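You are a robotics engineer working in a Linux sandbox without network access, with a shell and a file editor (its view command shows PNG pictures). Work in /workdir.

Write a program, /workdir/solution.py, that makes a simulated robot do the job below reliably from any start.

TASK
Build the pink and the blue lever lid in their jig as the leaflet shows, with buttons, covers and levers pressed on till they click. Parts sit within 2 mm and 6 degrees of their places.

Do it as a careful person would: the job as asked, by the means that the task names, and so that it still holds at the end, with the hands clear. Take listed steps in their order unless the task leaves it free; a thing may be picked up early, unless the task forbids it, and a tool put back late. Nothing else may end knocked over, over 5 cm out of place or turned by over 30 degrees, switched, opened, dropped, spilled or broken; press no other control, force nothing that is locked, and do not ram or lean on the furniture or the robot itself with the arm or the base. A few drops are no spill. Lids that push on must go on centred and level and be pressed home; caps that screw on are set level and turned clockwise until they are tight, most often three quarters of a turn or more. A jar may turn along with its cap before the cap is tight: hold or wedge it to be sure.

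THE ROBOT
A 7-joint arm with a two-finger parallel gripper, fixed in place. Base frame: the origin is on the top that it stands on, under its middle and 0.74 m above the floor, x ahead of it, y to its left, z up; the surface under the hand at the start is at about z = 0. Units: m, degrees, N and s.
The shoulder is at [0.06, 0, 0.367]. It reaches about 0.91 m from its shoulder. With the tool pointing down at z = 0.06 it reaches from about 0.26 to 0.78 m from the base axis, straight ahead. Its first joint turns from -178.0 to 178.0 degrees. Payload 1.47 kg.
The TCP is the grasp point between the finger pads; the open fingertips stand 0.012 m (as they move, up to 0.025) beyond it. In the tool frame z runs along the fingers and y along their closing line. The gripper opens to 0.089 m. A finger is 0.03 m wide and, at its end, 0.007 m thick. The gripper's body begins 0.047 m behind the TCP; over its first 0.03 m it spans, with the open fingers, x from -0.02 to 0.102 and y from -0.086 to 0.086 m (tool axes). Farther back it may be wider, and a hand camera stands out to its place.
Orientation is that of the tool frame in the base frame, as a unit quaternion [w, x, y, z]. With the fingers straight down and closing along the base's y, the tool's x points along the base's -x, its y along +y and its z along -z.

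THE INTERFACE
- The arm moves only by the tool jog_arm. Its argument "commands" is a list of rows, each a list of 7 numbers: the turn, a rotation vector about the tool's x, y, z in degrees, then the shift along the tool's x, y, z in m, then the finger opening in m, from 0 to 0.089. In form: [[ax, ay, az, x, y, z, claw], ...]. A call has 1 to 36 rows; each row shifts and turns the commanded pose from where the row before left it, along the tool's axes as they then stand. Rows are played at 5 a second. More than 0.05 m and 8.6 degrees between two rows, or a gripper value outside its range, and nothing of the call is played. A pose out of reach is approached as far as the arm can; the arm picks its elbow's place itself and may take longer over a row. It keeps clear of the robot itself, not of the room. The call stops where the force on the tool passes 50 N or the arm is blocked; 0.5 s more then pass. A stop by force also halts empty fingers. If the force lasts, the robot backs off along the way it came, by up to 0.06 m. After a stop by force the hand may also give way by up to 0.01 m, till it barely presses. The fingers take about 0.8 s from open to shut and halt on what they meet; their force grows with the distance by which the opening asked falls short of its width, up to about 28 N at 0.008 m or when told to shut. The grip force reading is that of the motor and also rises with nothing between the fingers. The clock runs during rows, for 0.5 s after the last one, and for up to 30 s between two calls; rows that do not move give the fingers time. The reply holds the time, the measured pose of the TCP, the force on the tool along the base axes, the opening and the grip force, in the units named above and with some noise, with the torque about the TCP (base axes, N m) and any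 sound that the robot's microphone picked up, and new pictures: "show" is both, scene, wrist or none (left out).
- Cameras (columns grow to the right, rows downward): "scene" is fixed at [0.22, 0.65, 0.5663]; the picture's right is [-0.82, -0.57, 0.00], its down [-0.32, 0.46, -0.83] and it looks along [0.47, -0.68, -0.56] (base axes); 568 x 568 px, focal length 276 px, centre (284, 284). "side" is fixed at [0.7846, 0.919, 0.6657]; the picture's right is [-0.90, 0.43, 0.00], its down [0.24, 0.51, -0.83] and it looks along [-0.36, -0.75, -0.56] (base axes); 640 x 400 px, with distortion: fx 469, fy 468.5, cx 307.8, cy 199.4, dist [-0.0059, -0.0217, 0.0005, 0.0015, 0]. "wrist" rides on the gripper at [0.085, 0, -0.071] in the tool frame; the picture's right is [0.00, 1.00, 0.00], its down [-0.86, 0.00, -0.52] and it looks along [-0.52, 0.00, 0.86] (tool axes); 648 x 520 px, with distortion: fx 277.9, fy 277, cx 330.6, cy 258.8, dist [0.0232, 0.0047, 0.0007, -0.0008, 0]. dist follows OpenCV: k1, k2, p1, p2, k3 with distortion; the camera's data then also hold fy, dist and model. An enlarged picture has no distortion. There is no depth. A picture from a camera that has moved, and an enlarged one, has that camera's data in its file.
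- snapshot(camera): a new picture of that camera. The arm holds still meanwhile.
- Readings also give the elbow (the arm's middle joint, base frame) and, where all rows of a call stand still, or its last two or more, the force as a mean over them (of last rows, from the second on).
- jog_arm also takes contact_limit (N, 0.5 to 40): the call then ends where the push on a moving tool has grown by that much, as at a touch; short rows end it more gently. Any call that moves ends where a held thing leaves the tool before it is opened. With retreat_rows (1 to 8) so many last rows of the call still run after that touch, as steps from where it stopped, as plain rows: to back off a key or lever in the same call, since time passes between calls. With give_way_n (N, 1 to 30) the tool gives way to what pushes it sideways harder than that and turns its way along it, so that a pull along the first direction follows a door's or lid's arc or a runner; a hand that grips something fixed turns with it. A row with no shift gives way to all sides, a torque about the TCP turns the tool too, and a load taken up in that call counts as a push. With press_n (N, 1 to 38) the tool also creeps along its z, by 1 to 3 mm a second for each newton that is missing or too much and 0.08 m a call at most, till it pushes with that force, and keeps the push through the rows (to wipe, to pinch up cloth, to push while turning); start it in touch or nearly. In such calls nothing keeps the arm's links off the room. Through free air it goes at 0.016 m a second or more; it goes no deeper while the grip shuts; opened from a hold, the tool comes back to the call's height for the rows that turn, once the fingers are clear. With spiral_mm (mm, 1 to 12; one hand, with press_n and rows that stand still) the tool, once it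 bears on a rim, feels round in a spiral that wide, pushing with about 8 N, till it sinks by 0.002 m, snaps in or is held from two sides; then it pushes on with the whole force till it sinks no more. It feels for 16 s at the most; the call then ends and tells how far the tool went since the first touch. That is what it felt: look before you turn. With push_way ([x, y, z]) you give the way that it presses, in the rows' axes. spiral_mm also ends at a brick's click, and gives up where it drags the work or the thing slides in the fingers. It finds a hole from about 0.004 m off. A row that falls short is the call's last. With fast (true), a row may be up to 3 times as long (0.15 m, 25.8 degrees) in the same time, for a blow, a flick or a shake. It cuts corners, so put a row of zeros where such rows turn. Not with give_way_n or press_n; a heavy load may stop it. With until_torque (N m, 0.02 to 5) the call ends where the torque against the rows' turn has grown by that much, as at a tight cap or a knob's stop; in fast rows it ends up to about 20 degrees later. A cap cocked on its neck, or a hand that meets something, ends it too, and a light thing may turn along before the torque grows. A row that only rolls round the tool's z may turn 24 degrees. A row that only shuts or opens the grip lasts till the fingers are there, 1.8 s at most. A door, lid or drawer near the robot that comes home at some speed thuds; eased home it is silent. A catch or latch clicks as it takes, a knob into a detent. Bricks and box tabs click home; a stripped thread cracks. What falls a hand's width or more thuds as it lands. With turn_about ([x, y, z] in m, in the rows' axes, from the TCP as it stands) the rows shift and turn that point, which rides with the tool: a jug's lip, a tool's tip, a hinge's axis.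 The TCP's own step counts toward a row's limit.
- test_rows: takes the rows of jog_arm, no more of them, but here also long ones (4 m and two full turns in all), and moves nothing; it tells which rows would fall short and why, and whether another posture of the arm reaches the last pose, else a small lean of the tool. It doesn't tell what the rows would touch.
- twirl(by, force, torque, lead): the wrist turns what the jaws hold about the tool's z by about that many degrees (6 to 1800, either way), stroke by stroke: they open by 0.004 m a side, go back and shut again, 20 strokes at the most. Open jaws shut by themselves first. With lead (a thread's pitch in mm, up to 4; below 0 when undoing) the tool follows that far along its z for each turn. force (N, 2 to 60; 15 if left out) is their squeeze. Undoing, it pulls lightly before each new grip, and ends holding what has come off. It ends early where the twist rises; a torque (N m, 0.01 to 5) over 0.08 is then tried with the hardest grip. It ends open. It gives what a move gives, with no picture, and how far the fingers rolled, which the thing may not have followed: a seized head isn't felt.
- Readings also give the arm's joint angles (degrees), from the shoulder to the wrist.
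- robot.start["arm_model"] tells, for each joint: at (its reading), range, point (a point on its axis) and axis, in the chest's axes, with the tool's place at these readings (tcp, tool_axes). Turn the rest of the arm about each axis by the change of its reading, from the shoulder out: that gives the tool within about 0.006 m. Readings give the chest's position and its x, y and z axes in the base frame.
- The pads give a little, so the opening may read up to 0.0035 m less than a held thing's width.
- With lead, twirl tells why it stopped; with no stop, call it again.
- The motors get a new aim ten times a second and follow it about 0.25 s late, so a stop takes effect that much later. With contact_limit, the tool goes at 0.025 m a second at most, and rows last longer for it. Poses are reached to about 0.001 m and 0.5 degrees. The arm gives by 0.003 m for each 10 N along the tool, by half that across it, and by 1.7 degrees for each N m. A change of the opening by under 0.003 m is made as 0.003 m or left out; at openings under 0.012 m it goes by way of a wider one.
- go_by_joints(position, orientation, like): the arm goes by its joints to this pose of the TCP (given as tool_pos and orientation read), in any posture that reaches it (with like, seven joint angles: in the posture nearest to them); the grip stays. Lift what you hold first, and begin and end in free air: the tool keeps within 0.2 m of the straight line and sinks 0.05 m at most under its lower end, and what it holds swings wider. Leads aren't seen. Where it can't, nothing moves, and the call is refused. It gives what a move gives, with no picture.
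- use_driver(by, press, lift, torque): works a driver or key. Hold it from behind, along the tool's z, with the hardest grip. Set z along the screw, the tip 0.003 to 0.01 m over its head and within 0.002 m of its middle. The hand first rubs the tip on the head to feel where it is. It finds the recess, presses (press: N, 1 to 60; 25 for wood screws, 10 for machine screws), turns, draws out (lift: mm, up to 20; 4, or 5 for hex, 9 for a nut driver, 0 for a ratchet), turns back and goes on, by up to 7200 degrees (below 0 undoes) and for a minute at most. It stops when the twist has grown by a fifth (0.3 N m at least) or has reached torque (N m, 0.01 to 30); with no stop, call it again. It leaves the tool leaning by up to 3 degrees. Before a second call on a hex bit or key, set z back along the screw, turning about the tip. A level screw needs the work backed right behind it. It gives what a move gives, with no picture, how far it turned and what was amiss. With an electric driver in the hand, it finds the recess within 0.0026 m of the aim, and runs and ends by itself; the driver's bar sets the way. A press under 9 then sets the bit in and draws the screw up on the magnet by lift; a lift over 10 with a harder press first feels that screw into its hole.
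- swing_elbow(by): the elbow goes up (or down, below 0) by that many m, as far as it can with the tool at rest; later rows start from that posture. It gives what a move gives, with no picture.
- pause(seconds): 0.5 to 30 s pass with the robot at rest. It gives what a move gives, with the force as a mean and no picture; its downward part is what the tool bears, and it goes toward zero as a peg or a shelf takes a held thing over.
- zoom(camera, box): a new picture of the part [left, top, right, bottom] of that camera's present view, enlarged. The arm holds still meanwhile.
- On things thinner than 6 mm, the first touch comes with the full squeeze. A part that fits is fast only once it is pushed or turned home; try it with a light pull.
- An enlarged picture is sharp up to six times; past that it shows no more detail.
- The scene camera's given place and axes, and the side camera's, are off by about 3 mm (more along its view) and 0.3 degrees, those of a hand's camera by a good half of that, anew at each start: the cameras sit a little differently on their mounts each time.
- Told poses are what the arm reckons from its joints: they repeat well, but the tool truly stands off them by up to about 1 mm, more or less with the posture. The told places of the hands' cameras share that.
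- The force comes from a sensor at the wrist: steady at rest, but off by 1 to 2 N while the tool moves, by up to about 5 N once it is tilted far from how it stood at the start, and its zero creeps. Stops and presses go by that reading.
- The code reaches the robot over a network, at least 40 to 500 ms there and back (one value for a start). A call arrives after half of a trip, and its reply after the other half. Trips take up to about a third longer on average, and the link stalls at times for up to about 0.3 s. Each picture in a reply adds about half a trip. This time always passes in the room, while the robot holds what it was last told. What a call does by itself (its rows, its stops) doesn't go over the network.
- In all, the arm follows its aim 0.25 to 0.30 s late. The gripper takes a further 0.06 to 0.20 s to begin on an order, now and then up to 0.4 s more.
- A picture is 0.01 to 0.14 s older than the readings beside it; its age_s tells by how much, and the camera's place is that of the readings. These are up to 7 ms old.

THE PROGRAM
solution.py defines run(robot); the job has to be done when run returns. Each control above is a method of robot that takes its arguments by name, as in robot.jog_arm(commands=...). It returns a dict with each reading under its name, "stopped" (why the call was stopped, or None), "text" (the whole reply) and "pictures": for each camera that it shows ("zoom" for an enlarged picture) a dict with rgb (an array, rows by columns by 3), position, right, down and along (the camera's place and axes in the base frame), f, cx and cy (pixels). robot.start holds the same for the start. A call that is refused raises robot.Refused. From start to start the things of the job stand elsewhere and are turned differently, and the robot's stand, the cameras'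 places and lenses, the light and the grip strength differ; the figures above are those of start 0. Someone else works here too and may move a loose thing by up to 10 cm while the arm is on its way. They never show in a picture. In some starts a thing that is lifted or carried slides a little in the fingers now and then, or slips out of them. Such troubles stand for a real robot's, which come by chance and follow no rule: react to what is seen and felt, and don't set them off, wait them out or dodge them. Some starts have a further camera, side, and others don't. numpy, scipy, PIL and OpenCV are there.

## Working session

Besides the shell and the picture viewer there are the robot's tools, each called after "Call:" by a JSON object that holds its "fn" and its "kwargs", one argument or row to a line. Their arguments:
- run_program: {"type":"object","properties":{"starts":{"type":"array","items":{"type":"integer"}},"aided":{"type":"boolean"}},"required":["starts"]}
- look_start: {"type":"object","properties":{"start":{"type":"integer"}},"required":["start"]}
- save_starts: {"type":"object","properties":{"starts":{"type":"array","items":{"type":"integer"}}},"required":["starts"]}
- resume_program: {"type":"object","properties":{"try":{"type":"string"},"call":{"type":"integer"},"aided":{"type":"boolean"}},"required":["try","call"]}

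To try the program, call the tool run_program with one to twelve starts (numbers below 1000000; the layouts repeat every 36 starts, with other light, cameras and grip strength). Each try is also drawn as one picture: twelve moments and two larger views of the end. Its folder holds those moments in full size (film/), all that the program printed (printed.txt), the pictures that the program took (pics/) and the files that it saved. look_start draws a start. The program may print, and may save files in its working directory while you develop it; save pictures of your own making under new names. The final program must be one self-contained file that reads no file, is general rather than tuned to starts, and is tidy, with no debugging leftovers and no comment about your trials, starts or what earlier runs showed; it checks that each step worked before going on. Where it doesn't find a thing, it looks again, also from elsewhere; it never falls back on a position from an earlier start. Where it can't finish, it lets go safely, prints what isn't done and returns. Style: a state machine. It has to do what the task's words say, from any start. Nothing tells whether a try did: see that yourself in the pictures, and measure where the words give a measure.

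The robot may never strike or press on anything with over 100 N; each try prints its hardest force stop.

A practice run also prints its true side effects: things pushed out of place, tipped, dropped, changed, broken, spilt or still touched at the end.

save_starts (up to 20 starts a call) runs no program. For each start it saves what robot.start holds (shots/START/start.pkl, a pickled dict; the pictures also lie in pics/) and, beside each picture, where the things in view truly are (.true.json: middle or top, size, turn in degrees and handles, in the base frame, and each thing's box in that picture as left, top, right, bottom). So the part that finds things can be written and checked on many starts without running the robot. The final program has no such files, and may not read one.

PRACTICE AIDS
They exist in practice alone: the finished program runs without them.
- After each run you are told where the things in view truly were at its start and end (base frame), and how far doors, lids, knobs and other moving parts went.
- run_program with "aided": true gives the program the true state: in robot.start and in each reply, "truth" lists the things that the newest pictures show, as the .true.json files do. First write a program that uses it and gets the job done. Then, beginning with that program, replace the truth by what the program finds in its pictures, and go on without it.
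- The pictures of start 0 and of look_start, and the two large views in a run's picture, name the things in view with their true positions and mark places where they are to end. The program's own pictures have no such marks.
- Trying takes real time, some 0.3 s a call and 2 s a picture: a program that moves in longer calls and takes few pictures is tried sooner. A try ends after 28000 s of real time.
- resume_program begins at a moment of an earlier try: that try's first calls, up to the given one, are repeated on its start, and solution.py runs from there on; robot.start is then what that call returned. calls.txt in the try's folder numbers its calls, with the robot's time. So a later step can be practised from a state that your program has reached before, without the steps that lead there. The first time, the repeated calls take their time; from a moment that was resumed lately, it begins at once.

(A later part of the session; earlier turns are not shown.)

```bash
cd /workdir/dev; wc -l src/*.py; cat src/i_job.py
```

```text
   209 src/a_geometry.py
   137 src/b_things.py
   241 src/c_vision.py
   219 src/d_arm.py
   264 src/e_finding.py
   149 src/f_moving.py
   149 src/g_scouting.py
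   236 src/h_holding.py
   475 src/i_job.py
  2079 total
# --------------------------------------------------------------------- job

# The heights are those of the part's origin over the bench: where it sits in the end, where it is looked at in the
# hand, where it is still free, the most that counts as in, and the lowest that the hand takes it. The part is lined up
# with its base, and tried with one shift after another. A part that clicks is pressed at a point of its top.
Stage = namedtuple("Stage", "part base seat hover free inside lowest force shifts pressed_at")
ROUND_ABOUT = [0 * X, 0 * X, *1.2 * compass(np.arange(0, 720, 144))]
SIDE_TO_SIDE = [(x, y, 0) for y in (0, 0, 0.6, -0.6, 1.1, -1.1) for x in (-1.1, -0.4)]
STAGES = (Stage("valve", "jig", 12, 42, 30, 15.5, 9, 6, ROUND_ABOUT, None),
          Stage("seal", "valve", 16.3, 72, 62, 22, 14, 10, ROUND_ABOUT, None),
          Stage("stopper", "jig", 20, 72, 62, 23, 17, 6, ROUND_ABOUT, None),
          Stage("spring", "stopper", 33.3, 72, 64, 45, 39, 4, ROUND_ABOUT[:2], None),
          Stage("button", "stopper", 50, 72, 62, 54, 47, 5, ROUND_ABOUT, (0, 0, 11)),
          Stage("cover", "stopper", 38.5, 72, 52, 42, 36, 6, ROUND_ABOUT, (0, 0, 26.8)),
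          Stage("lever", "cover", 61.2, 84, 74, 63.8, 59, 2, SIDE_TO_SIDE, (27, 0, 3.6)))
HOOK = np.array([31, 0, -3])
NESTS = {"pink": 55, "blue": -55}
LEVER_SHIFT = -20.1


class Job:
    """The state machine. Each state does its share and gives the next state, or raises a Trouble."""
    PATIENCE = 7

    def __init__(self, robot):
        self.robot = robot
        self.arm, self.room = Arm(robot), Room()
        self.pilot, self.eye = Pilot(self.arm, self.room), Eye(robot, self.arm)
        self.planner = Planner(self.pilot)
        self.pictures = list(robot.start["pictures"].values())
        self.steps = list(product(STAGES, NESTS))
        self.built = {colour: {} for colour in NESTS}
        self.scout = self.jig = self.part = self.hold = self.last_place = None
        self.is_needed = self.direct = False
        self.troubles = self.attempts = self.set_downs = self.presses = self.clicks_before = 0
        self.shunned = []

    def run(self, state):
        while state:
            note('STATE', state.__name__, *((self.stage.part, self.colour) if self.steps else ()), '%.0f s' % (_tm.time() - _T0), 'call', self.robot.n)  #dbg
            snap(self, state)  #dbg
            try:
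                state = state()
            except Exception as trouble:
                print(f"{self.step_name}: {trouble}")
                note('TROUBLE', trouble, '' if isinstance(trouble, Trouble) else __import__('traceback').format_exc())  #dbg
                self.troubles += 1
                state = self.recover if self.troubles < self.PATIENCE else self.give_up

    # What the present step is about

    @property
    def stage(self):
        return self.steps[0][0]

    @property
    def colour(self):
        return self.steps[0][1]

    @property
    def step_name(self):
        if self.jig is None:
            return "first look"
        return f"{self.stage.part} of the {self.colour} lid" if self.steps else "last look"

    @property
    def base(self):
        return self.built[self.colour].get(self.stage.base, self.jig)

    def nest(self, colour):
        """The nest's x is the way of the cover's pointer, away from the labels."""
        return self.jig.pose @ frame(X * NESTS[colour], Z * -90)

    def seat(self):
        """Where the part belongs."""
        nest = self.nest(self.colour)
        place = place_of(nest if self.base is self.jig else self.base.pose) * (1, 1, 0) + Z * self.stage.seat
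        if self.stage.part == "lever":
            return frame(place, Z * heading_of(self.base.pose[:3, 0])) @ frame(X * LEVER_SHIFT)
        return frame(place, Z * heading_of(nest[:3, 0]))

    def lookalikes(self):
        """The loose things of the kind and colour that the present step needs."""
        parts = self.room.named(self.stage.part)
        return [part for part in parts if part.colour == self.colour or part.colour not in NESTS]

    def candidates(self):
        """The well seen parts that would do for the present step. The pink lid has the darker lever."""
        parts = [part for part in self.lookalikes() if part.weight > SURE]
        if self.stage.part == "lever":
            wanted = 2 if self.colour == "pink" else 1
            parts = sorted(parts, key=lambda lever: -lever.weight)[:wanted]
            return [min(parts, key=lambda lever: np.mean(lever.tints))] if len(parts) == wanted else []
        return sorted(parts, key=lambda part: norm(part.middle - self.jig.middle))

    def glimpsed(self):
        """The likeliest of the badly seen things that might do for the present step, or None."""
        parts = [part for part in self.lookalikes() if part.weight <= SURE]
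        return max(parts, key=lambda part: part.weight, default=None)

    def neighbour(self):
        """Another well seen part right beside the place where the needed one last was, or None."""
        reach = KINDS[self.stage.part].shape.radius
        near = [thing for thing in self.room.loose if thing.name in GRIPS and thing.weight > SURE
                and norm(thing.middle - self.last_place) < thing.shape.radius + reach]
        return next((thing for thing in near if thing not in self.lookalikes()), None)

    def goal(self):
        """The part's pose at the end of the hand's way; from there it drops to its seat."""
        return raised(self.seat(), max(0, self.stage.lowest - self.stage.seat))

    def is_holding(self):
        return self.pilot.load is not None and self.arm.gap > 1

    def holds_well(self):
        return self.is_holding() and -2 < self.hold.grip.width - self.arm.gap < self.hold.grip.give

    def check_grip(self):
        if not self.holds_well():
            raise Trouble("it slipped out of the fingers")

    # Getting to know the room

    def find_bench(self):
        """Finds the leaflet, which stands at the back of the bench."""
        found = find_leaflet([View(picture) for picture in self.pictures])
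        note('leaflet', show(found.pose), found.support)  #dbg
        if found.support < 0.3 - 0.03 * self.troubles:
            raise Trouble("the leaflet is nowhere to be seen")
        leaflet = Thing("leaflet", LEAFLET, found.pose, 8)
        self.room.fixed += [leaflet, Thing("walls", WALLS, found.pose, 10)]
        self.scout = Scout(self.pilot, self.eye, leaflet)
        return self.find_jig

    def look_about(self):
        """Turns the hand on the spot and takes new pictures."""
        self.arm.take_posture(np.r_[self.arm.joints[:6], (0, 70, -70)[self.troubles % 3]])
        self.pictures = [self.robot.snapshot(camera=name)["pictures"][name] for name in self.robot.start["pictures"]]
        return self.find_bench

    def look_down(self, jig, spin):
        """A view of the jig from above with this spin of the hand, or None."""
        azimuth = heading_of(jig.middle - PIVOT)
        over = frame(jig.middle + 170 * Z) @ hand_turn(azimuth + spin - 90, 0) @ frame(-20 * X)
        poses = [frame(out * compass(azimuth)) @ over for out in (0, 25, 50, -25)]
        if any(is_roomy(pose) and self.pilot.try_travel(pose, OPEN) for pose in poses):
            return self.eye.look(np.vstack([jig.corners + 8 * CUBE[:, None], jig.corners[None] + 30 * Z]))
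        return None

    def find_jig(self):
        """Finds the jig, and from looks at it from several sides also how the camera sits on the hand."""
        self.room.loose = []
        if not self.scout.search(lambda: self.room.named("jig"), self.scout.spots.mean(0)):
            raise Trouble("the jig is nowhere to be seen")
        jig = max(self.room.loose, key=lambda thing: thing.weight)
        side = np.sign(spin_of(self.arm.aim)) or 1
        views = [view for spin in (110, 0, -110) if (view := self.look_down(jig, side * spin))]
        if len(views) < 2:
            raise Trouble("there is no place to look at the jig from")
        pose = max((jig.pose, jig.pose @ frame(10 * Y, 180 * Z)), key=lambda pose: label_contrast(pose, views))
        mounts = [view.pose for view in views]
        found = fit(JIG, pose, views, (4, 4, 0, 0, 0, 2), mount_spread=(2, 2, 3, 0.25, 0.25, 0.25))
        note('jig', show(found.pose), found.support, label_contrast(found.pose, views), show(inverse(mounts[0]) @ views[0].pose))  #dbg
        if found.support < 0.3 or label_contrast(found.pose, views) < 0.1:
            raise Trouble("that is not the jig")
        self.eye.mount = self.eye.mount @ inverse(mounts[0]) @ views[0].pose
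        self.jig = Thing("jig", JIG, found.pose, 0.8)
        self.room.fixed.append(self.jig)
        self.last_place = self.jig.middle
        self.room.loose, self.scout.kinds = [], list(KINDS.values())
        return self.survey

    def survey(self):
        self.scout.search()
        return self.choose

    # Taking a part

    def choose(self):
        """Picks the part for this step, or else what is in its way or what it may be leaning on."""
        if self.troubles >= 2 and self.plan(self.neighbour()):
            return self.approach
        if not (self.candidates() or self.glimpsed()):
            self.scout.search(self.candidates, self.last_place)
        parts = self.candidates()
        if not parts:
            self.part = self.glimpsed()
            if self.part:
                return self.inspect
            self.troubles += 1
            raise Trouble("it is nowhere to be seen")
        if any(self.plan(part) for part in parts):
            return self.approach
        self.part = next((part for part in parts if not part.examined), None)
        if self.part:
            return self.inspect
        if any(self.plan(self.planner.blocker(part)) for part in parts):
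            return self.approach
        self.last_place, self.shunned = parts[0].middle, []
        self.room.loose.remove(parts[0])
        raise Trouble("the hand cannot get at it")

    def plan(self, part):
        """Chooses a hold on the part, and tells whether there is one."""
        if part is None:
            return False
        self.part = part
        self.is_needed = part in self.candidates()
        if self.is_needed:
            self.last_place = part.middle
        goal = self.goal() if self.is_needed else None
        self.hold, self.direct = self.planner.plan(part, goal, self.shunned, self.set_downs > 0)
        if self.hold:  #dbg
            note('plan', self.part.name, show(self.part.pose), polar(self.hold.pose), 'open', self.hold.opening, 'cost %.1f' % self.hold.cost, self.direct)  #dbg
        return self.hold is not None

    def inspect(self):
        """Takes a closer look at a part that was badly seen or seems to be out of the hand's reach."""
        self.last_place = self.part.middle
        self.scout.visit(self.part)
        if self.scout.examine(self.part) is None:
            raise Trouble("it is not where it seemed to be")
        return self.choose

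    def approach(self):
        """Hovers over the part and looks at it, and again if what it sees calls for another hold."""
        for _ in range(4):
            hover = backed(self.hold.pose, HOVER)
            if not (self.pilot.try_travel(hover, self.hold.opening) and agree(self.arm.pose, hover, 5, 5)):
                raise Trouble("there is no free way to it")
            part = self.scout.examine(self.part)
            if part is None:
                raise Trouble("it is no longer where it was")
            if not self.plan(part):
                return self.choose
            if agree(self.arm.aim, backed(self.hold.pose, HOVER), 14, 16):
                break
        return self.grasp

    def grasp(self):
        arm, hold, part = self.arm, self.hold, self.part
        self.pilot.travel(backed(hold.pose, HOVER), hold.opening)
        touched = arm.feel(hold.pose, 5, 6)
        if norm(place_of(arm.pose - hold.pose)) > (1.5 if touched else 3):
            self.shunned.append(hold.pose @ turned(Z, 180))
            arm.go(backed(arm.aim, HOVER))
            raise Trouble("the fingers met something on their way down")
        arm.grip(0)
        held = inverse(arm.pose) @ hold.pose @ hold.held
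        self.pilot.load = replace(part, pose=frame(Y * (hold.held - held)[1, 3]) @ held, examined=False)
        note('grasped', arm.gap, show(inverse(hold.pose) @ arm.pose))  #dbg
        if not self.holds_well():
            self.pilot.load = None
            arm.grip(hold.opening)
            arm.go(backed(arm.aim, HOVER))
            raise Trouble("the fingers did not close on it")
        self.room.loose.remove(part)
        self.attempts = 0
        if not arm.go(backed(hold.pose, HOVER)):
            raise Trouble(f"a move ended early ({arm.stopped})")
        self.check_grip()
        return self.carry if self.direct else self.set_down

    def set_down(self):
        """Stands the held part on a free spot of the bench, from where it can be taken in a better way."""
        arm, load, width = self.arm, self.pilot.load, self.hold.grip.width
        spots = self.scout.safe_spots
        if self.is_needed:
            pose = self.planner.resting(load, width, spots, self.goal())
            self.last_place = place_of(pose)
        else:
            pose = self.planner.resting(load, width, spots[norm(spots - self.last_place, axis=1) > 120], None)
        self.pilot.travel(backed(pose, 40))
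        arm.feel(backed(pose, -2), 3, 6)
        if not self.is_holding():
            raise Trouble("it slipped out of the fingers")
        arm.grip(max(width, arm.gap) + 12)
        load.pose, self.pilot.load = arm.pose @ load.pose, None
        self.room.loose.append(load)
        arm.go(backed(arm.aim, HOVER))
        if arm.aim[2, 0] < -0.3:  # the camera is too low for a good look
            self.scout.visit(load)
        self.scout.examine(load)
        self.set_downs += 1
        if self.set_downs > 6:
            raise Trouble("it cannot be taken in a way that leads to its seat")
        return self.choose

    # Building it in

    def carry(self):
        """Brings the part over its seat; the lever to one side of it, where it does not hide the cover."""
        load = self.pilot.load
        seat = self.planner.placing(load.name, load.pose, self.goal())
        if seat is None:
            return self.set_down
        hover = raised(seat @ inverse(load.pose), self.stage.hover - seat[2, 3])
        inward = -np.sign(NESTS[self.colour]) * self.jig.pose[:3, 0]
        poses = [frame(inward * aside) @ hover for aside in ((44, -44, 0) if load.name == "lever" else (0,))]
        if not any(is_roomy(pose) and self.pilot.try_travel(pose) for pose in poses):
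            self.pilot.travel(hover)
        return self.line_up

    def line_up(self):
        """Measures the held part and its base in one picture."""
        arm, load, base = self.arm, self.pilot.load, self.base
        held = replace(load, pose=arm.pose @ load.pose)
        nest = place_of(self.seat()) * (1, 1, 0) + 33 * compass(np.arange(0, 360, 30))
        around = (held.corners + 4 * CUBE[:, None]).reshape(-1, 3)
        under = base.corners if base.name == "cover" else np.vstack([nest + 20 * Z, nest + Z * self.stage.seat])
        view = self.eye.look(np.vstack([around, under]))
        self.check_grip()
        found = fit_held(held, view, arm.pose, self.hold.grip.centre)
        note('held', (moved(inverse(arm.pose) @ found.pose, self.hold.grip.centre) - moved(load.pose, self.hold.grip.centre)).round(1), turn_of(inverse(arm.pose) @ found.pose @ inverse(load.pose)), '%.2f' % found.support)  #dbg
        if found.support < 0.17:
            raise Trouble("it has shifted in the fingers")
        held.pose, load.pose = found.pose, inverse(arm.pose) @ found.pose
        if load.name == "cover" and pointed(held, view) is not held.pose:
            load.pose = load.pose @ turned(Z, 180)
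            raise Trouble("it is held back to front")
        turn = 2.5 * (base.name == "cover")
        seen = fit(base.shape, base.pose, [view], (0.8, 0.8, 0, 0, 0, turn), [held, *self.room.screens(base)])
        note('base', base.name, (place_of(seen.pose) - place_of(base.pose)).round(1), turn_of(inverse(base.pose) @ seen.pose), '%.2f' % seen.support)  #dbg
        if seen.support > 0.25:
            base.pose = seen.pose
        return self.insert

    def insert(self):
        """Lowers the part by feel. Where it stalls on a rim, it is lined up anew and tried a little to the side."""
        arm, stage, load = self.arm, self.stage, self.pilot.load
        seat = self.seat() @ frame(stage.shifts[self.attempts])
        if KINDS[load.name].is_round:
            held = arm.pose @ load.pose
            seat = frame(place_of(seat), swing(held[:3, 2], Z)) @ frame(turn=turn_of(held))
        lead, tip = (HOOK, frame(HOOK, 8 * Y) @ frame(-HOOK)) if load.name == "lever" else (0 * Z, SAME)
        start = raised(seat @ tip @ inverse(load.pose), stage.free - stage.seat)
        self.clicks_before = arm.clicks
        if not arm.go(start):
            raise Trouble(f"a move ended early ({arm.stopped})")
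        arm.centre(start, 0.4, moved(load.pose, lead))
        if load.name == "lever":
            self.hook_in(load.pose @ inverse(tip) @ inverse(load.pose))
        else:
            self.push_in()
        note('insert', self.attempts, 'height %.1f' % self.height(), 'off', show(inverse(self.seat()) @ arm.pose @ load.pose))  #dbg
        self.check_grip()
        if self.height() < stage.inside:
            return self.release
        arm.go(raised(arm.aim, stage.hover - self.height()))
        self.attempts += 1
        if self.attempts == len(stage.shifts):
            raise Trouble("it does not go in")
        return self.carry

    def height(self, point=(0, 0, 0)):
        """How high this point of the held part is."""
        return moved(self.arm.pose @ self.pilot.load.pose, point)[2]

    def lower(self, height, point=(0, 0, 0)):
        self.arm.feel(raised(self.arm.aim, height - self.height(point)), self.stage.force)

    def push_in(self):
        stage = self.stage
        self.lower(stage.lowest)
        if self.height() > stage.inside and stage.part != "spring":
            note('rub at %.1f' % self.height())  #dbg
            self.arm.rub(2, 1.2)
            self.lower(stage.lowest)

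    def hook_in(self, levelling):
        """Dips the tipped lever's hook into the slot. Laid level from there, the lever turns the slot into line."""
        hooked = self.stage.seat + HOOK[2] + 1
        self.lower(hooked, HOOK)
        note('hook at %.1f' % (self.height(HOOK) - hooked), (moved(inverse(self.seat()) @ self.arm.pose @ self.pilot.load.pose, HOOK) - HOOK).round(1))  #dbg
        if self.height(HOOK) < hooked + 3.5:
            self.arm.feel(self.arm.aim @ levelling, 6, 2)
            self.lower(self.stage.lowest)

    def release(self):
        """Lets go, and sees whether the part sits in its place."""
        arm, load, stage = self.arm, self.pilot.load, self.stage
        arm.grip(self.hold.grip.width + 7)
        self.pilot.load = None
        arm.go(raised(arm.aim, 50))
        seat = self.seat()
        self.part = Thing(load.name, load.shape, seat, 0.8, load.colour)
        self.last_place = self.part.middle
        view = self.eye.look(self.part.corners + 12 * CUBE[:, None])
        flat = not KINDS[load.name].is_round
        tip = 4 if load.name == "lever" else 0.5
        found = fit(load.shape, seat, [view], (1, 1, 0.5, 0.5, tip, 2 * flat), self.room.screens(), axes=seat)
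        note('seated', show(inverse(seat) @ found.pose), '%.2f %d' % found[1:])  #dbg
        if found.support < 0.15:
            raise Trouble("it is not in its place")
        self.part.pose = frame(place_of(found.pose) * (1, 1, 0) + Z * stage.seat, Z * heading_of(found.pose[:3, 0]))
        self.built[self.colour][load.name] = self.part
        self.room.fixed.append(self.part)
        return self.press if stage.pressed_at and arm.clicks == self.clicks_before else self.next_step

    def press(self):
        """Presses with the shut fingers, harder and harder, till the part clicks; each time a little elsewhere."""
        arm, part = self.arm, self.part
        touch = self.planner.pressing(part, self.stage.pressed_at + 1.5 * ROUND_ABOUT[1 + self.presses % 6])
        self.pilot.travel(raised(touch, 20), 0)
        arm.centre(touch, 0.8)
        idle = arm.force
        arm.feel(raised(arm.aim, -26), 3)
        most = min(35 + 4 * self.presses, 45)
        self.presses += 1
        for _ in range(18):
            push = arm.force - idle
            step = frame((0.12 * push[0], 0.12 * push[1], -1.3))  # giving way to the side keeps the push straight
            if arm.clicks > self.clicks_before or push[2] > most or not arm.play([step @ arm.aim]):
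                break
        note('pressed', arm.clicks - self.clicks_before, 'force %.1f' % (arm.force[2] - idle[2]), show(inverse(touch) @ arm.pose)[:3])  #dbg
        arm.go(raised(touch, 35))
        if arm.clicks == self.clicks_before:
            raise Trouble("it did not click")
        return self.next_step

    def next_step(self):
        self.steps.pop(0)
        self.troubles = self.set_downs = self.presses = 0
        self.shunned = []
        return self.choose if self.steps else self.finish

    # Ending, and getting out of trouble

    def finish(self):
        """Draws the hand clear and looks whether covers and levers still are as they belong."""
        self.pilot.travel(raised(self.arm.aim, 60), OPEN)
        spin = np.clip(spin_of(self.arm.aim), -110, 110)
        views = [view for turn in (spin, spin - 70 * (np.sign(spin) or 1)) if (view := self.look_down(self.jig, turn))]
        amiss = []
        for colour, name in product(NESTS, ("cover", "lever")):
            part = self.built[colour][name]
            found = fit(part.shape, part.pose, views, (1, 1, 0, 0, 0, 2), self.room.screens(part))
            turn = wrapped(heading_of(found.pose[:3, 0]) - heading_of(self.nest(colour)[:3, 0]))
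            note('last', colour, name, show(inverse(self.nest(colour)) @ found.pose), '%.2f' % found.support)  #dbg
            if found.support < 0.15 or abs(turn) > 6:
                amiss.append(f"{name} of the {colour} lid")
        print("Not seen in its place: " + ", ".join(amiss) if amiss else "Both lids are built.")

    def recover(self):
        """Finds out how things stand and goes on from there."""
        arm = self.arm
        arm.rest()
        if self.jig is None:
            return self.find_jig if self.scout else self.look_about
        if not self.steps:
            return self.finish
        if self.stage.part in self.built[self.colour]:
            return self.press
        if self.is_holding():
            return self.set_down
        if self.pilot.load:
            self.pilot.load, self.last_place = None, place_of(arm.pose)
        elif self.hold:
            self.shunned.append(self.hold.pose)
        return self.choose

    def give_up(self):
        """Puts down what the hand holds, draws the hand clear and tells what is left."""
        try:
            if self.is_holding():
                self.set_down()
            self.pilot.travel(raised(self.arm.aim, 60))
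        except Exception as trouble:
            print(f"Letting go: {trouble}")
        print("Not done:", ", ".join(f"{stage.part} of the {colour} lid" for stage, colour in self.steps))


def run(robot):
    job = Job(robot)
    job.run(job.find_bench)
```

```bash
cd /workdir/dev; cat src/d_arm.py src/h_holding.py
```

```text
# --------------------------------------------------------------------- arm

PIVOT = 60 * X
SHOULDER = PIVOT + 367 * Z
WRIST = -247 * Z  # in the tool's axes
OPEN = 89


def polar(pose):
    """A hand pose as azimuth, radius, height, two leans and spin; at no spin the camera is outermost."""
    offset = place_of(pose) - PIVOT
    local = turned(Z, -heading_of(offset)) @ pose
    lean = swing(-Z, local[:3, 2])
    spin = heading_of((frame(turn=-lean) @ local)[:3, 0])
    return np.array([heading_of(offset), norm(offset[:2]), offset[2], lean[0], lean[1], spin])


def spin_of(pose):
    """The spin of a hand whose closing line is level."""
    return wrapped(heading_of(pose[:3, 1]) + 90 - heading_of(place_of(pose) - PIVOT))


def from_polar(azimuth, radius, height, roll, pitch, spin):
    return (frame(PIVOT + compass(azimuth) * radius + Z * height, Z * azimuth) @ frame(turn=(roll, pitch, 0))
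            @ turned(Z, spin) @ turned(X, 180))


def sweep(start, goal, step=36):
    """The poses of an arc round the robot, close enough together for rows of a move."""
    first, last = polar(start), polar(goal)
    change = last - first
    length = norm([np.radians(change[0]) * max(first[1], last[1]), change[1], change[2]])
    leaning = norm(change[3:5])
    angle = abs(change[0] + change[5]) + leaning + abs(change[0]) * np.radians(norm(last[3:5]) + leaning)
    count = int(max(1, np.ceil(length / step), np.ceil(angle / 8)))
    return [from_polar(*first + change * (k + 1) / count) for k in range(count)]


def line(start, goal, step=36):
    """The poses of a straight move."""
    change = inverse(start) @ goal
    shift, turn = place_of(change), turn_of(change)
    count = int(max(1, np.ceil(norm(shift) / step), np.ceil(norm(turn) / 8)))
    return [start @ frame(shift * (k + 1) / count, turn * (k + 1) / count) for k in range(count)]


def between(*stops):
    """The postures of straight moves by the joints from stop to stop."""
    return [joints for first, last in zip(stops, stops[1:])
            for joints in np.linspace(first, last, 2 + int((abs(last - first) * [4, 4, 3, 3, 2, 2, 1]).max() / 8))]


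def raised(pose, by):
    return frame(Z * by) @ pose


def backed(pose, by):
    return pose @ frame(-Z * by)


def agree(first, second, shift, turn):
    change = inverse(first) @ second
    return norm(place_of(change)) < shift and norm(turn_of(change)) < turn


class Chain:
    """The arm's joints, from the model that the robot gives of itself."""

    def __init__(self, start, tool):
        model, chest = start["arm_model"], np.array(start["chest axes"])
        self.zero, self.tool = np.array(model["at"]), tool
        self.low, self.high = np.array(model["range"]).T + [[6], [-6]]
        self.low[3], self.high[3] = 36, self.high[3] + 4  # the elbow may fold nearly shut, but not stretch out
        self.points = (np.array(model["point"]) @ chest + start["chest position"]) * 1000
        self.axes = unit(np.array(model["axis"]) @ chest)

    def forward(self, joints):
        """The tool's pose, and each joint's place and axis."""
        pose, points, axes = SAME, [], []
        for point, axis, angle in zip(self.points, self.axes, joints - self.zero):
            points.append(moved(pose, point))
            axes.append(pose[:3, :3] @ axis)
            step = turned(axis, angle)
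            step[:3, 3] = point - step[:3, :3] @ point
            pose = pose @ step
        return pose @ self.tool, np.array(points), np.array(axes)

    def solve(self, goal, joints, rounds, ease=np.ones(7), slack=0):
        """The posture near this one that reaches the goal within the joints' ranges, or None."""
        for _ in range(rounds):
            pose, points, axes = self.forward(joints)
            twist = cv2.Rodrigues(goal[:3, :3] @ pose[:3, :3].T)[0].ravel()
            error = np.r_[place_of(goal) - place_of(pose), 200 * twist]
            if norm(error) < 0.5:
                return joints if ((joints > self.low - slack) & (joints < self.high + slack)).all() else None
            effect = np.c_[np.cross(axes, place_of(pose) - points), 200 * axes].T * ease
            step = ease * np.degrees(effect.T @ np.linalg.solve(effect @ effect.T + 30 * np.eye(6), error))
            joints = joints + step / max(1, abs(step).max() / 20)
        return None

    def plain(self, goal):
        """The posture for a goal that keeps the elbow upright, or None."""
        azimuth, radius, *_, spin = polar(goal)
        guess = np.array([azimuth, radius / 10 - 15, 0, 200 - radius / 5, 0, radius / 12, -spin])
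        return self.solve(goal, guess, 25, np.array([1, 1, 0.3, 1, 1, 1, 1]))

    def follow(self, poses, joints):
        """The postures in which the arm would pass the poses, or None."""
        postures, slack = [], np.maximum(joints - self.high, self.low - joints).clip(0) + 1
        for pose in poses:
            joints = self.solve(pose, joints, 8, slack=slack)
            if joints is None:
                return None
            postures.append(joints)
        return postures

    def crossings(self, first, last):
        """Rows of postures that lead from one to another: straight by the joints, or with the hand kept to an arc."""
        yield np.linspace(first, last, 2 + int(abs(last - first)[0] / 70))
        arc = np.linspace(polar(self.forward(first)[0]), polar(self.forward(last)[0]), 5)
        stops = [self.solve(from_polar(*place), guess, 25) for place, guess in zip(arc, np.linspace(first, last, 5))]
        if all(stop is not None for stop in stops):
            yield stops

    def balls(self, joints):
        """Rows of (x, y, z, radius) that cover the arm from the upper arm to the wrist."""
        tool, points, axes = self.forward(joints)
        wrist = moved(tool, WRIST)
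        links = ((points[1], points[2], 60), (points[3], points[5], 66), (points[5], wrist, 58),
                 (wrist, moved(tool, -160 * Z), 48), (points[3] - 45 * axes[3], points[3] + 45 * axes[3], 58))
        return np.vstack([np.c_[np.linspace(a, b, 6), np.full(6, radius)] for a, b, radius in links])


class Arm:
    """The robot's controls in millimetres. The aim is the pose that the robot was last told."""

    def __init__(self, robot):
        self.robot = robot
        self.clicks = 0
        self.read(robot.start)
        self.aim, self.claw = self.pose, min(self.gap, OPEN)
        self.chain = Chain(robot.start, self.pose)

    def read(self, reply):
        turn = Rotation.from_quat(np.roll(reply["orientation"], -1)).as_rotvec(degrees=True)
        self.pose = frame(np.array(reply["tool_pos"]) * 1000, turn)
        self.joints = np.array(reply["joint angles"], float)
        self.gap = reply["finger_gap"] * 1000
        self.force = np.array(reply.get("mean force", reply["wrist_force"]), float)
        self.stopped = reply["stopped"]
        self.clicks += any(sound in str(reply.get("heard", "")) for sound in ("snap", "click"))
        trace(self, reply)  #dbg

    def play(self, poses, claw=None, **options):
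        """Goes through the poses; False if the robot stopped on the way."""
        self.claw = self.claw if claw is None else claw
        for first in range(0, len(poses), 36):
            path = [self.aim, *poses[first:first + 36]]
            steps = [inverse(a) @ b for a, b in zip(path, path[1:])]
            rows = [[*turn_of(step).tolist(), *(place_of(step) / 1000).tolist(), self.claw / 1000] for step in steps]
            self.read(self.robot.jog_arm(commands=rows, **options))
            self.aim = path[-1]
            if self.stopped:
                self.aim = self.pose.copy()
                if "contact_limit" in options:
                    way = unit(place_of(path[-1]) - place_of(path[0]))
                    self.aim = frame(way * (way @ (place_of(self.pose) - place_of(path[0])))) @ path[0]
                return False
        return True

    def go(self, goal, step=36, **options):
        """A straight move through free air, after which aim and pose have to agree."""
        arrived = self.play(line(self.aim, goal, step), **options)
        self.trim()
        return arrived

    def trim(self):
        """Draws the aim toward the pose, so that small errors in keeping track of it die away."""
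        error = inverse(self.aim) @ self.pose
        share = 1 if norm(place_of(error)) > 2.5 else 0.12
        self.aim = self.aim @ frame(share * place_of(error), share * turn_of(error))

    def feel(self, goal, limit, step=3):
        """A slow straight move, slowest toward its end, that stops at a touch; True if it touched."""
        poses = [self.aim, *line(self.aim, goal, step)]
        near = max(0, len(poses) - 1 - round(6 / step))
        return not self.play(poses[1:near + 1] + line(poses[near], goal, step / 2), contact_limit=limit)

    def centre(self, goal, within, point=(0, 0, 0)):
        """Overdrives the aim sideways, since the joints stick a little, till this point of the hand is at its goal."""
        for _ in range(4):
            error = (moved(goal, point) - moved(self.pose, point)) * (1, 1, 0)
            if norm(error) > within:
                self.play([frame(0.7 * error) @ self.aim])

    def rub(self, depth, radius):
        """Bears down and goes round a small circle, so that what is held slips off a rim."""
        low = raised(self.aim, -depth)
        self.play([low, *(frame(radius * way) @ low for way in compass(np.arange(0, 361, 45))), low])

    def grip(self, claw):
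        self.play([self.aim], claw)

    def rest(self):
        self.read(self.robot.pause(seconds=0.5))

    def take_posture(self, joints):
        """Goes straight by the joints; where the robot declines that, the hand takes the same way by rows."""
        goal = self.chain.forward(joints)[0]
        turn = np.roll(Rotation.from_matrix(goal[:3, :3]).as_quat(), 1)
        try:
            self.read(self.robot.go_by_joints(position=(place_of(goal) / 1000).tolist(), orientation=turn.tolist(),
                                              like=joints.tolist()))
        except self.robot.Refused:
            note('REFUSED', joints)  #dbg
            stops = [self.aim, *(self.chain.forward(posture)[0] for posture in between(self.joints, joints)[1:])]
            return self.play([pose for a, b in zip(stops, stops[1:]) for pose in line(a, b)])
        self.aim = self.pose if self.stopped else goal
        return not self.stopped
# ----------------------------------------------------------------- holding

# Where the pads take a part, its width there, how far the fingertips reach below that point, and the closing lines,
# all in the part's axes. A part is built in with its first grip; the others are for moving it or turning it over.
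# A grip is of no use for turning a part over that is more askew in the hand than the limit. Pads and part give by
# so much at most.
Grip = namedtuple("Grip", "centre width reach lines cost limit give", defaults=[180, 3.8])
ALL_ROUND = range(0, 360, 10)
RADII = compass(ALL_ROUND)
DIAGONALS = unit(np.vstack([RADII + Z, RADII - Z]))
GRIPS = {"valve": [Grip(34 * Z, 7, 10, RADII, 0), Grip(41 * Z, 7, 5, RADII, 8),
                   Grip(1.6 * Z, 35, 3, RADII, 12, give=7)],
         "seal": [Grip(7.5 * Z, 14, 3, RADII, 0, 135), Grip(1.5 * Z, 34, 8, RADII, 8, 135, 22)],
         "stopper": [Grip(18 * Z, 51, 6, RADII, 0)],
         "spring": [Grip(10 * Z, 12.5, 4, RADII, 0), Grip(8 * Z, 16.5, 3, (Z, -Z), 10),
                    Grip(8 * Z, 19, 3, DIAGONALS, 14)],
         "button": [Grip(5.5 * Z, 14, 3, RADII, 0), Grip(5.5 * Z, 11, 3, (Z, -Z), 8),
                    Grip(5.5 * Z, 17.2, 3, DIAGONALS, 14)],
         "cover": [Grip(15 * Z, 60, 5, RADII[abs(RADII[:, 1]) > 0.7], 0)],
         "lever": [Grip(4.6 * Z - 27 * X, 17.8, 2.2, (Y, -Y), 0, 100), Grip(2 * Z + 8.3 * X, 3.2, 0.5, (Z, -Z), 0),
                   Grip(2 * Z + 8.3 * X, 14, 2, (Y, -Y), 9, 100), Grip(2 * Z, 65.8, 5, (X, -X), 14)]}
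HOVER = 60
# The rounds in which holds are sought: the usual ones, those between them, those near an edge of the pads, and
# those with the camera just over the bench. Each has a turn of the closing lines, the hand's leans and the part's
# inset on the pads.
LEANS = np.array([0, 14, -14, 28, -28, 40, 50, 56])
ROUNDS = [*((skew, np.minimum(LEANS + skew * np.sign(LEANS), 57), None) for skew in (0, 5, -2.5, 2.5)),
          *((skew, (4, -4), inset) for inset in (8, 22, 3.5, 26.5) for skew in (0, 5)),
          (0, (20, -20), 26.5), (0, (-35, -38), None)]

# The hand's pose on the part, the part's pose in the hand, and the opening with which the fingers come down.
Hold = namedtuple("Hold", "pose held grip opening cost")
# The hand's lean and roll as it sets a part down, and the tilt at which the part will lie, if that can be told.
Turnover = namedtuple("Turnover", "lean roll tilt cost")


def hand_turn(heading, lean, roll=0):
    """The hand pointing down with its closing line along the heading; a lean above zero lifts the camera."""
    return turned(Z, heading + 90) @ turned(X, 180 + roll) @ turned(Y, lean)


def hand_at(point, heading, lean, gap, reach, inset=None):
    """The pose in which the pads meet at the point, their lowest corner by the reach below and the inset beside it."""
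    sine, cosine = np.sin(np.radians(abs(lean))), np.cos(np.radians(lean))
    inset = inset or (min(15, reach / 2 / sine) if lean else 15)
    pad = (np.sign(lean) * (inset - 15), 0, fingertip(gap) - (reach - inset * sine) / cosine)
    return frame(point) @ hand_turn(heading, lean) @ frame(np.negative(pad))


def askew(held):
    """By how much a part's axis is off that of the hand."""
    return 180 - tilt_of(held)


@lru_cache(None)
def hand_leans(gap):
    """The leans in which a part can be set down; for each the way up in the hand's axes and its lowest height."""
    leans, balls = np.arange(-50, 56), hand_balls(gap)
    ups = np.array([hand_turn(0, lean)[2, :3] for lean in leans])
    return leans, ups, (balls[:, :3] @ ups.T - balls[:, 3:]).min(0) - 1


def turnover(part, held, gap):
    """How to set a part that rolls down so that it drops and rocks little, and comes to lie as upright as may be."""
    leans, ups, lowest = hand_leans(round(gap))
    drops = ((moved(held, part.shape.corners) @ ups.T).min(0) - lowest).clip(0)
    tilts, lies = np.degrees(np.arccos((ups @ held[:3, 2]).clip(-1, 1))), np.array(KINDS[part.name].lies)[:, 1]
    ends = lies[abs(tilts[:, None] - lies).argmin(1)]
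    costs = drops + np.minimum((tilts - ends) ** 2 / 64, 25) + ends ** 2 / 400 + abs(leans) / 1000
    if part.name == "seal":  # stood on its rim, it tips toward its hub
        costs += 3 * (tilts - 76).clip(0)
    return Turnover(leans[costs.argmin()], 0, ends[costs.argmin()], costs.min())


def flat_turnover(held):
    """The same for a flat part. If it is held by its faces, it is stood on its edge and tipped toward its back."""
    if abs(held[1, 2]) > 0.7:
        return Turnover(np.degrees(np.arctan(held[2, 0] / held[0, 0])), -40 * np.sign(held[1, 2]), None, 0)
    upright = np.degrees(np.arctan2(held[0, 2], -held[2, 2]))
    lean = np.clip(upright, -50 if upright < -85 else -33, 55)
    return Turnover(lean, 0, 0 if abs(lean - upright) < 20 else None, 0)


def is_roomy(pose):
    """Whether the wrist is far enough from the shoulder for small moves to all sides."""
    return norm(moved(pose, WRIST) - SHOULDER) > 232


class Planner:
    """Chooses how to take parts and how to put them down."""

    def __init__(self, pilot):
        self.pilot, self.room = pilot, pilot.room

    def wrist_effort(self, pose):
        """The cost of turning the hand from where it is to this pose, and of coming near the end of its spin."""
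        spin, aim = spin_of(pose), self.pilot.arm.aim
        return abs(spin - spin_of(aim)) / 90 + abs(pose[2, 0] - aim[2, 0]) + max(0, abs(spin) - 120) / 40

    def rough_holds(self, part, shunned, skew, leans, inset):
        """The ways to take the part, heeding nothing else in the room."""
        lies = [part.pose]
        if part.name == "spring" and tilt_of(part.pose) > 45:  # either of its ends may become its top
            lies.append(end_for_end(SPRING, part.pose))
        for grip, lie in product(GRIPS[part.name], lies):
            centre = moved(lie, grip.centre)
            for axis in grip.lines @ (lie @ turned(Z, skew * (len(grip.lines) > 2)))[:3, :3].T:
                if abs(axis[2]) > (0.13 if KINDS[part.name].is_round else 0.55):
                    continue
                levelled = frame(centre, swing(axis, unit(axis * (1, 1, 0)))) @ frame(-centre) @ lie
                for lean, (spare, rise) in product(leans, ((14, 0), (7, 0), (7, 2))):
                    slant = (inset or 0) * np.sin(np.radians(abs(lean)))  # of the fingertips, over the inset
                    reach = min(grip.reach + slant, centre[2] - 2)
                    pose = hand_at(centre + Z * rise, heading_of(axis), lean, grip.width, reach, inset)
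                    if slant > max(reach - rise, 0) or norm(moved(pose, WRIST) - SHOULDER) > 722:
                        continue
                    held = inverse(pose) @ levelled
                    cost = (0.1 * abs(lean) + 0.2 * askew(held) + (14 - spare) / 3 + rise + self.wrist_effort(pose)
                            + grip.cost + 25 * (askew(held) > grip.limit)
                            + 14 * sum(agree(pose, bad, 25, 25) for bad in shunned))
                    if KINDS[part.name].rolls and tilt_of(part.pose) > 45:
                        cost += turnover(part, held, grip.width).cost
                    yield Hold(pose, held, grip, grip.width + spare, cost)

    def clearance(self, hold, part, but):
        """The least clearance of the hand on its way down to the part."""
        pads = moved(inverse(hold.held), hand_balls(round(hold.opening))[:, :3])
        fingers = moved(inverse(hold.held), hand_balls(round(hold.grip.width) + 3)[:, :3])
        if min(part.shape.distance(pads).min(), part.shape.distance(fingers).min()) < 0.3:
            return -1
        but = [part, self.room.table, *but]
        least = self.pilot.hand_clearance(hold.pose, hold.grip.width, but)
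        for back in (0, 20, 40, HOVER):
            if least > 0:
                least = min(least, self.pilot.hand_clearance(backed(hold.pose, back), hold.opening, but))
        return least

    def holds(self, part, shunned=(), but=()):
        """The free holds within the arm's reach, the best first. A tight fit adds to a hold's cost."""
        for ways in ROUNDS:
            rough, waiting = sorted(self.rough_holds(part, shunned, *ways), key=lambda hold: -hold.cost), []
            while rough or waiting:
                if waiting and not (rough and rough[-1].cost < waiting[-1].cost):
                    hold = waiting.pop()
                    if self.pilot.reaches(hold.pose, backed(hold.pose, HOVER)):
                        yield hold
                else:
                    hold = rough.pop()
                    clearance = self.clearance(hold, part, but)
                    if clearance > 0:
                        waiting.append(hold._replace(cost=hold.cost + max(0, 6 - clearance)))
                        waiting.sort(key=lambda hold: -hold.cost)

    def placing(self, name, held, seat):
        """The seat, turned about its axis for a round part, to which the hand can bring the part, or None."""
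        gap = GRIPS[name][0].width + 7
        seats = [seat @ turned(Z, spin) for spin in (ALL_ROUND if KINDS[name].is_round else [0])]
        for seat in sorted(seats, key=lambda seat: self.wrist_effort(seat @ inverse(held))):
            poses = [raised(seat @ inverse(held), by) for by in (1, 25, 55)]
            if (all(is_roomy(pose) and self.pilot.hand_clearance(pose, gap) > 0 for pose in poses)
                    and self.pilot.reaches(*poses)):
                return seat
        return None

    def plan(self, part, seat, shunned, keen):
        """A hold, and whether it lets the part go straight to its seat; else it has to be set down and taken anew.

        When keen, an awkward hold that leads to the seat is preferred to setting the part down.
        """
        best, tried = None, []
        for hold in self.holds(part, shunned):
            best = best or hold
            if seat is None or hold.cost > best.cost + (16 if keen else 7):
                break
            if hold.grip is GRIPS[part.name][0] and askew(hold.held) < (36 if keen else 20):
                key = hold.held[:3, 2] if KINDS[part.name].is_round else hold.held[:3, :3]
                if not any(np.allclose(key, old, atol=0.02) for old in tried):
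                    tried.append(key)
                    if self.placing(part.name, hold.held, seat) is not None:
                        return hold, True
        return best, False

    def pressing(self, part, point):
        """The pose in which the shut fingers touch this point of the part from above."""
        headings = ALL_ROUND if KINDS[part.name].is_round else heading_of(part.pose[:3, 0]) + np.array([0, 180])
        for lean in (0, 8, 16, 24):
            poses = [hand_at(moved(part.pose, point), heading, sign * lean, 0, 0)
                     for heading in headings for sign in (1, -1)]
            for pose in sorted(poses, key=self.wrist_effort):
                if is_roomy(pose) and self.pilot.reaches(pose, raised(pose, 35)):
                    return pose
        raise NoWay("the hand cannot get at it to press it")

    def blocker(self, part):
        """A loose part without which this one could be taken, or None."""
        near = [thing for thing in self.room.loose if thing is not part and thing.name in GRIPS
                and norm(thing.middle - part.middle) < 150]
        near.sort(key=lambda thing: norm(thing.middle - part.middle))
        return next((thing for thing in near if next(self.holds(part, but=[thing]), None)), None)

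    def resting(self, load, gap, spots, seat):
        """The pose in which to set the load down: if it may be, one from where it goes to its seat or turns upright."""
        way = turnover(load, load.pose, gap) if KINDS[load.name].rolls else flat_turnover(load.pose)
        note('  way', way)  #dbg
        poses = []
        for pose in islice(self.restings(load, gap, spots, way), 24):
            if seat is None or way.tilt is None:
                return pose
            put = replace(load, pose=pose @ load.pose)
            lie, axis = (Y * way.tilt, put.pose[:3, 2]) if way.tilt else (KINDS[put.name].lies[0], put.pose[:3, 0])
            put.pose = lying(put.shape, lie, heading_of(axis), put.middle)
            hold, direct = self.plan(put, seat, (), True)
            if direct or way.tilt and hold and turnover(put, hold.held, hold.grip.width).tilt < way.tilt:
                return pose
            poses.append(pose)
        if not poses:
            raise Trouble("there is no room to set it down")
        return poses[0]

    def restings(self, load, gap, spots, way):
        """Poses that set the load on a free spot in this way."""
        spots, balls = spots[abs(norm(spots - PIVOT, axis=1) - 450) < 150], hand_balls(round(gap))
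        aim, but, used = self.pilot.arm.aim, [self.room.table], []
        for spot in sorted(spots, key=lambda spot: norm(spot - place_of(aim))):
            ball = np.array([[*(spot + 10 * Z), load.shape.radius + 40]])
            if any(norm(spot - old) <= 70 for old in used) or self.room.clearance(ball, but) <= 0:
                continue
            used.append(spot)
            for spin in sorted((-90, 90, -45, 45), key=lambda spin: (-abs(spin), abs(spin - spin_of(aim)))):
                turn = hand_turn(heading_of(spot - PIVOT) + spin - 90, way.lean, way.roll)
                hand_low = (moved(turn, balls[:, :3])[:, 2] - balls[:, 3]).min() - 1
                low = min(moved(turn, load.corners)[:, 2].min(), hand_low)
                pose = frame((spot - moved(turn, load.middle)) * (1, 1, 0) - Z * low) @ turn
                ends = pose, backed(pose, HOVER)
                if all(self.pilot.hand_clearance(end, gap + 12, but) > 8 for end in ends) and self.pilot.reaches(*ends):
                    yield pose
```

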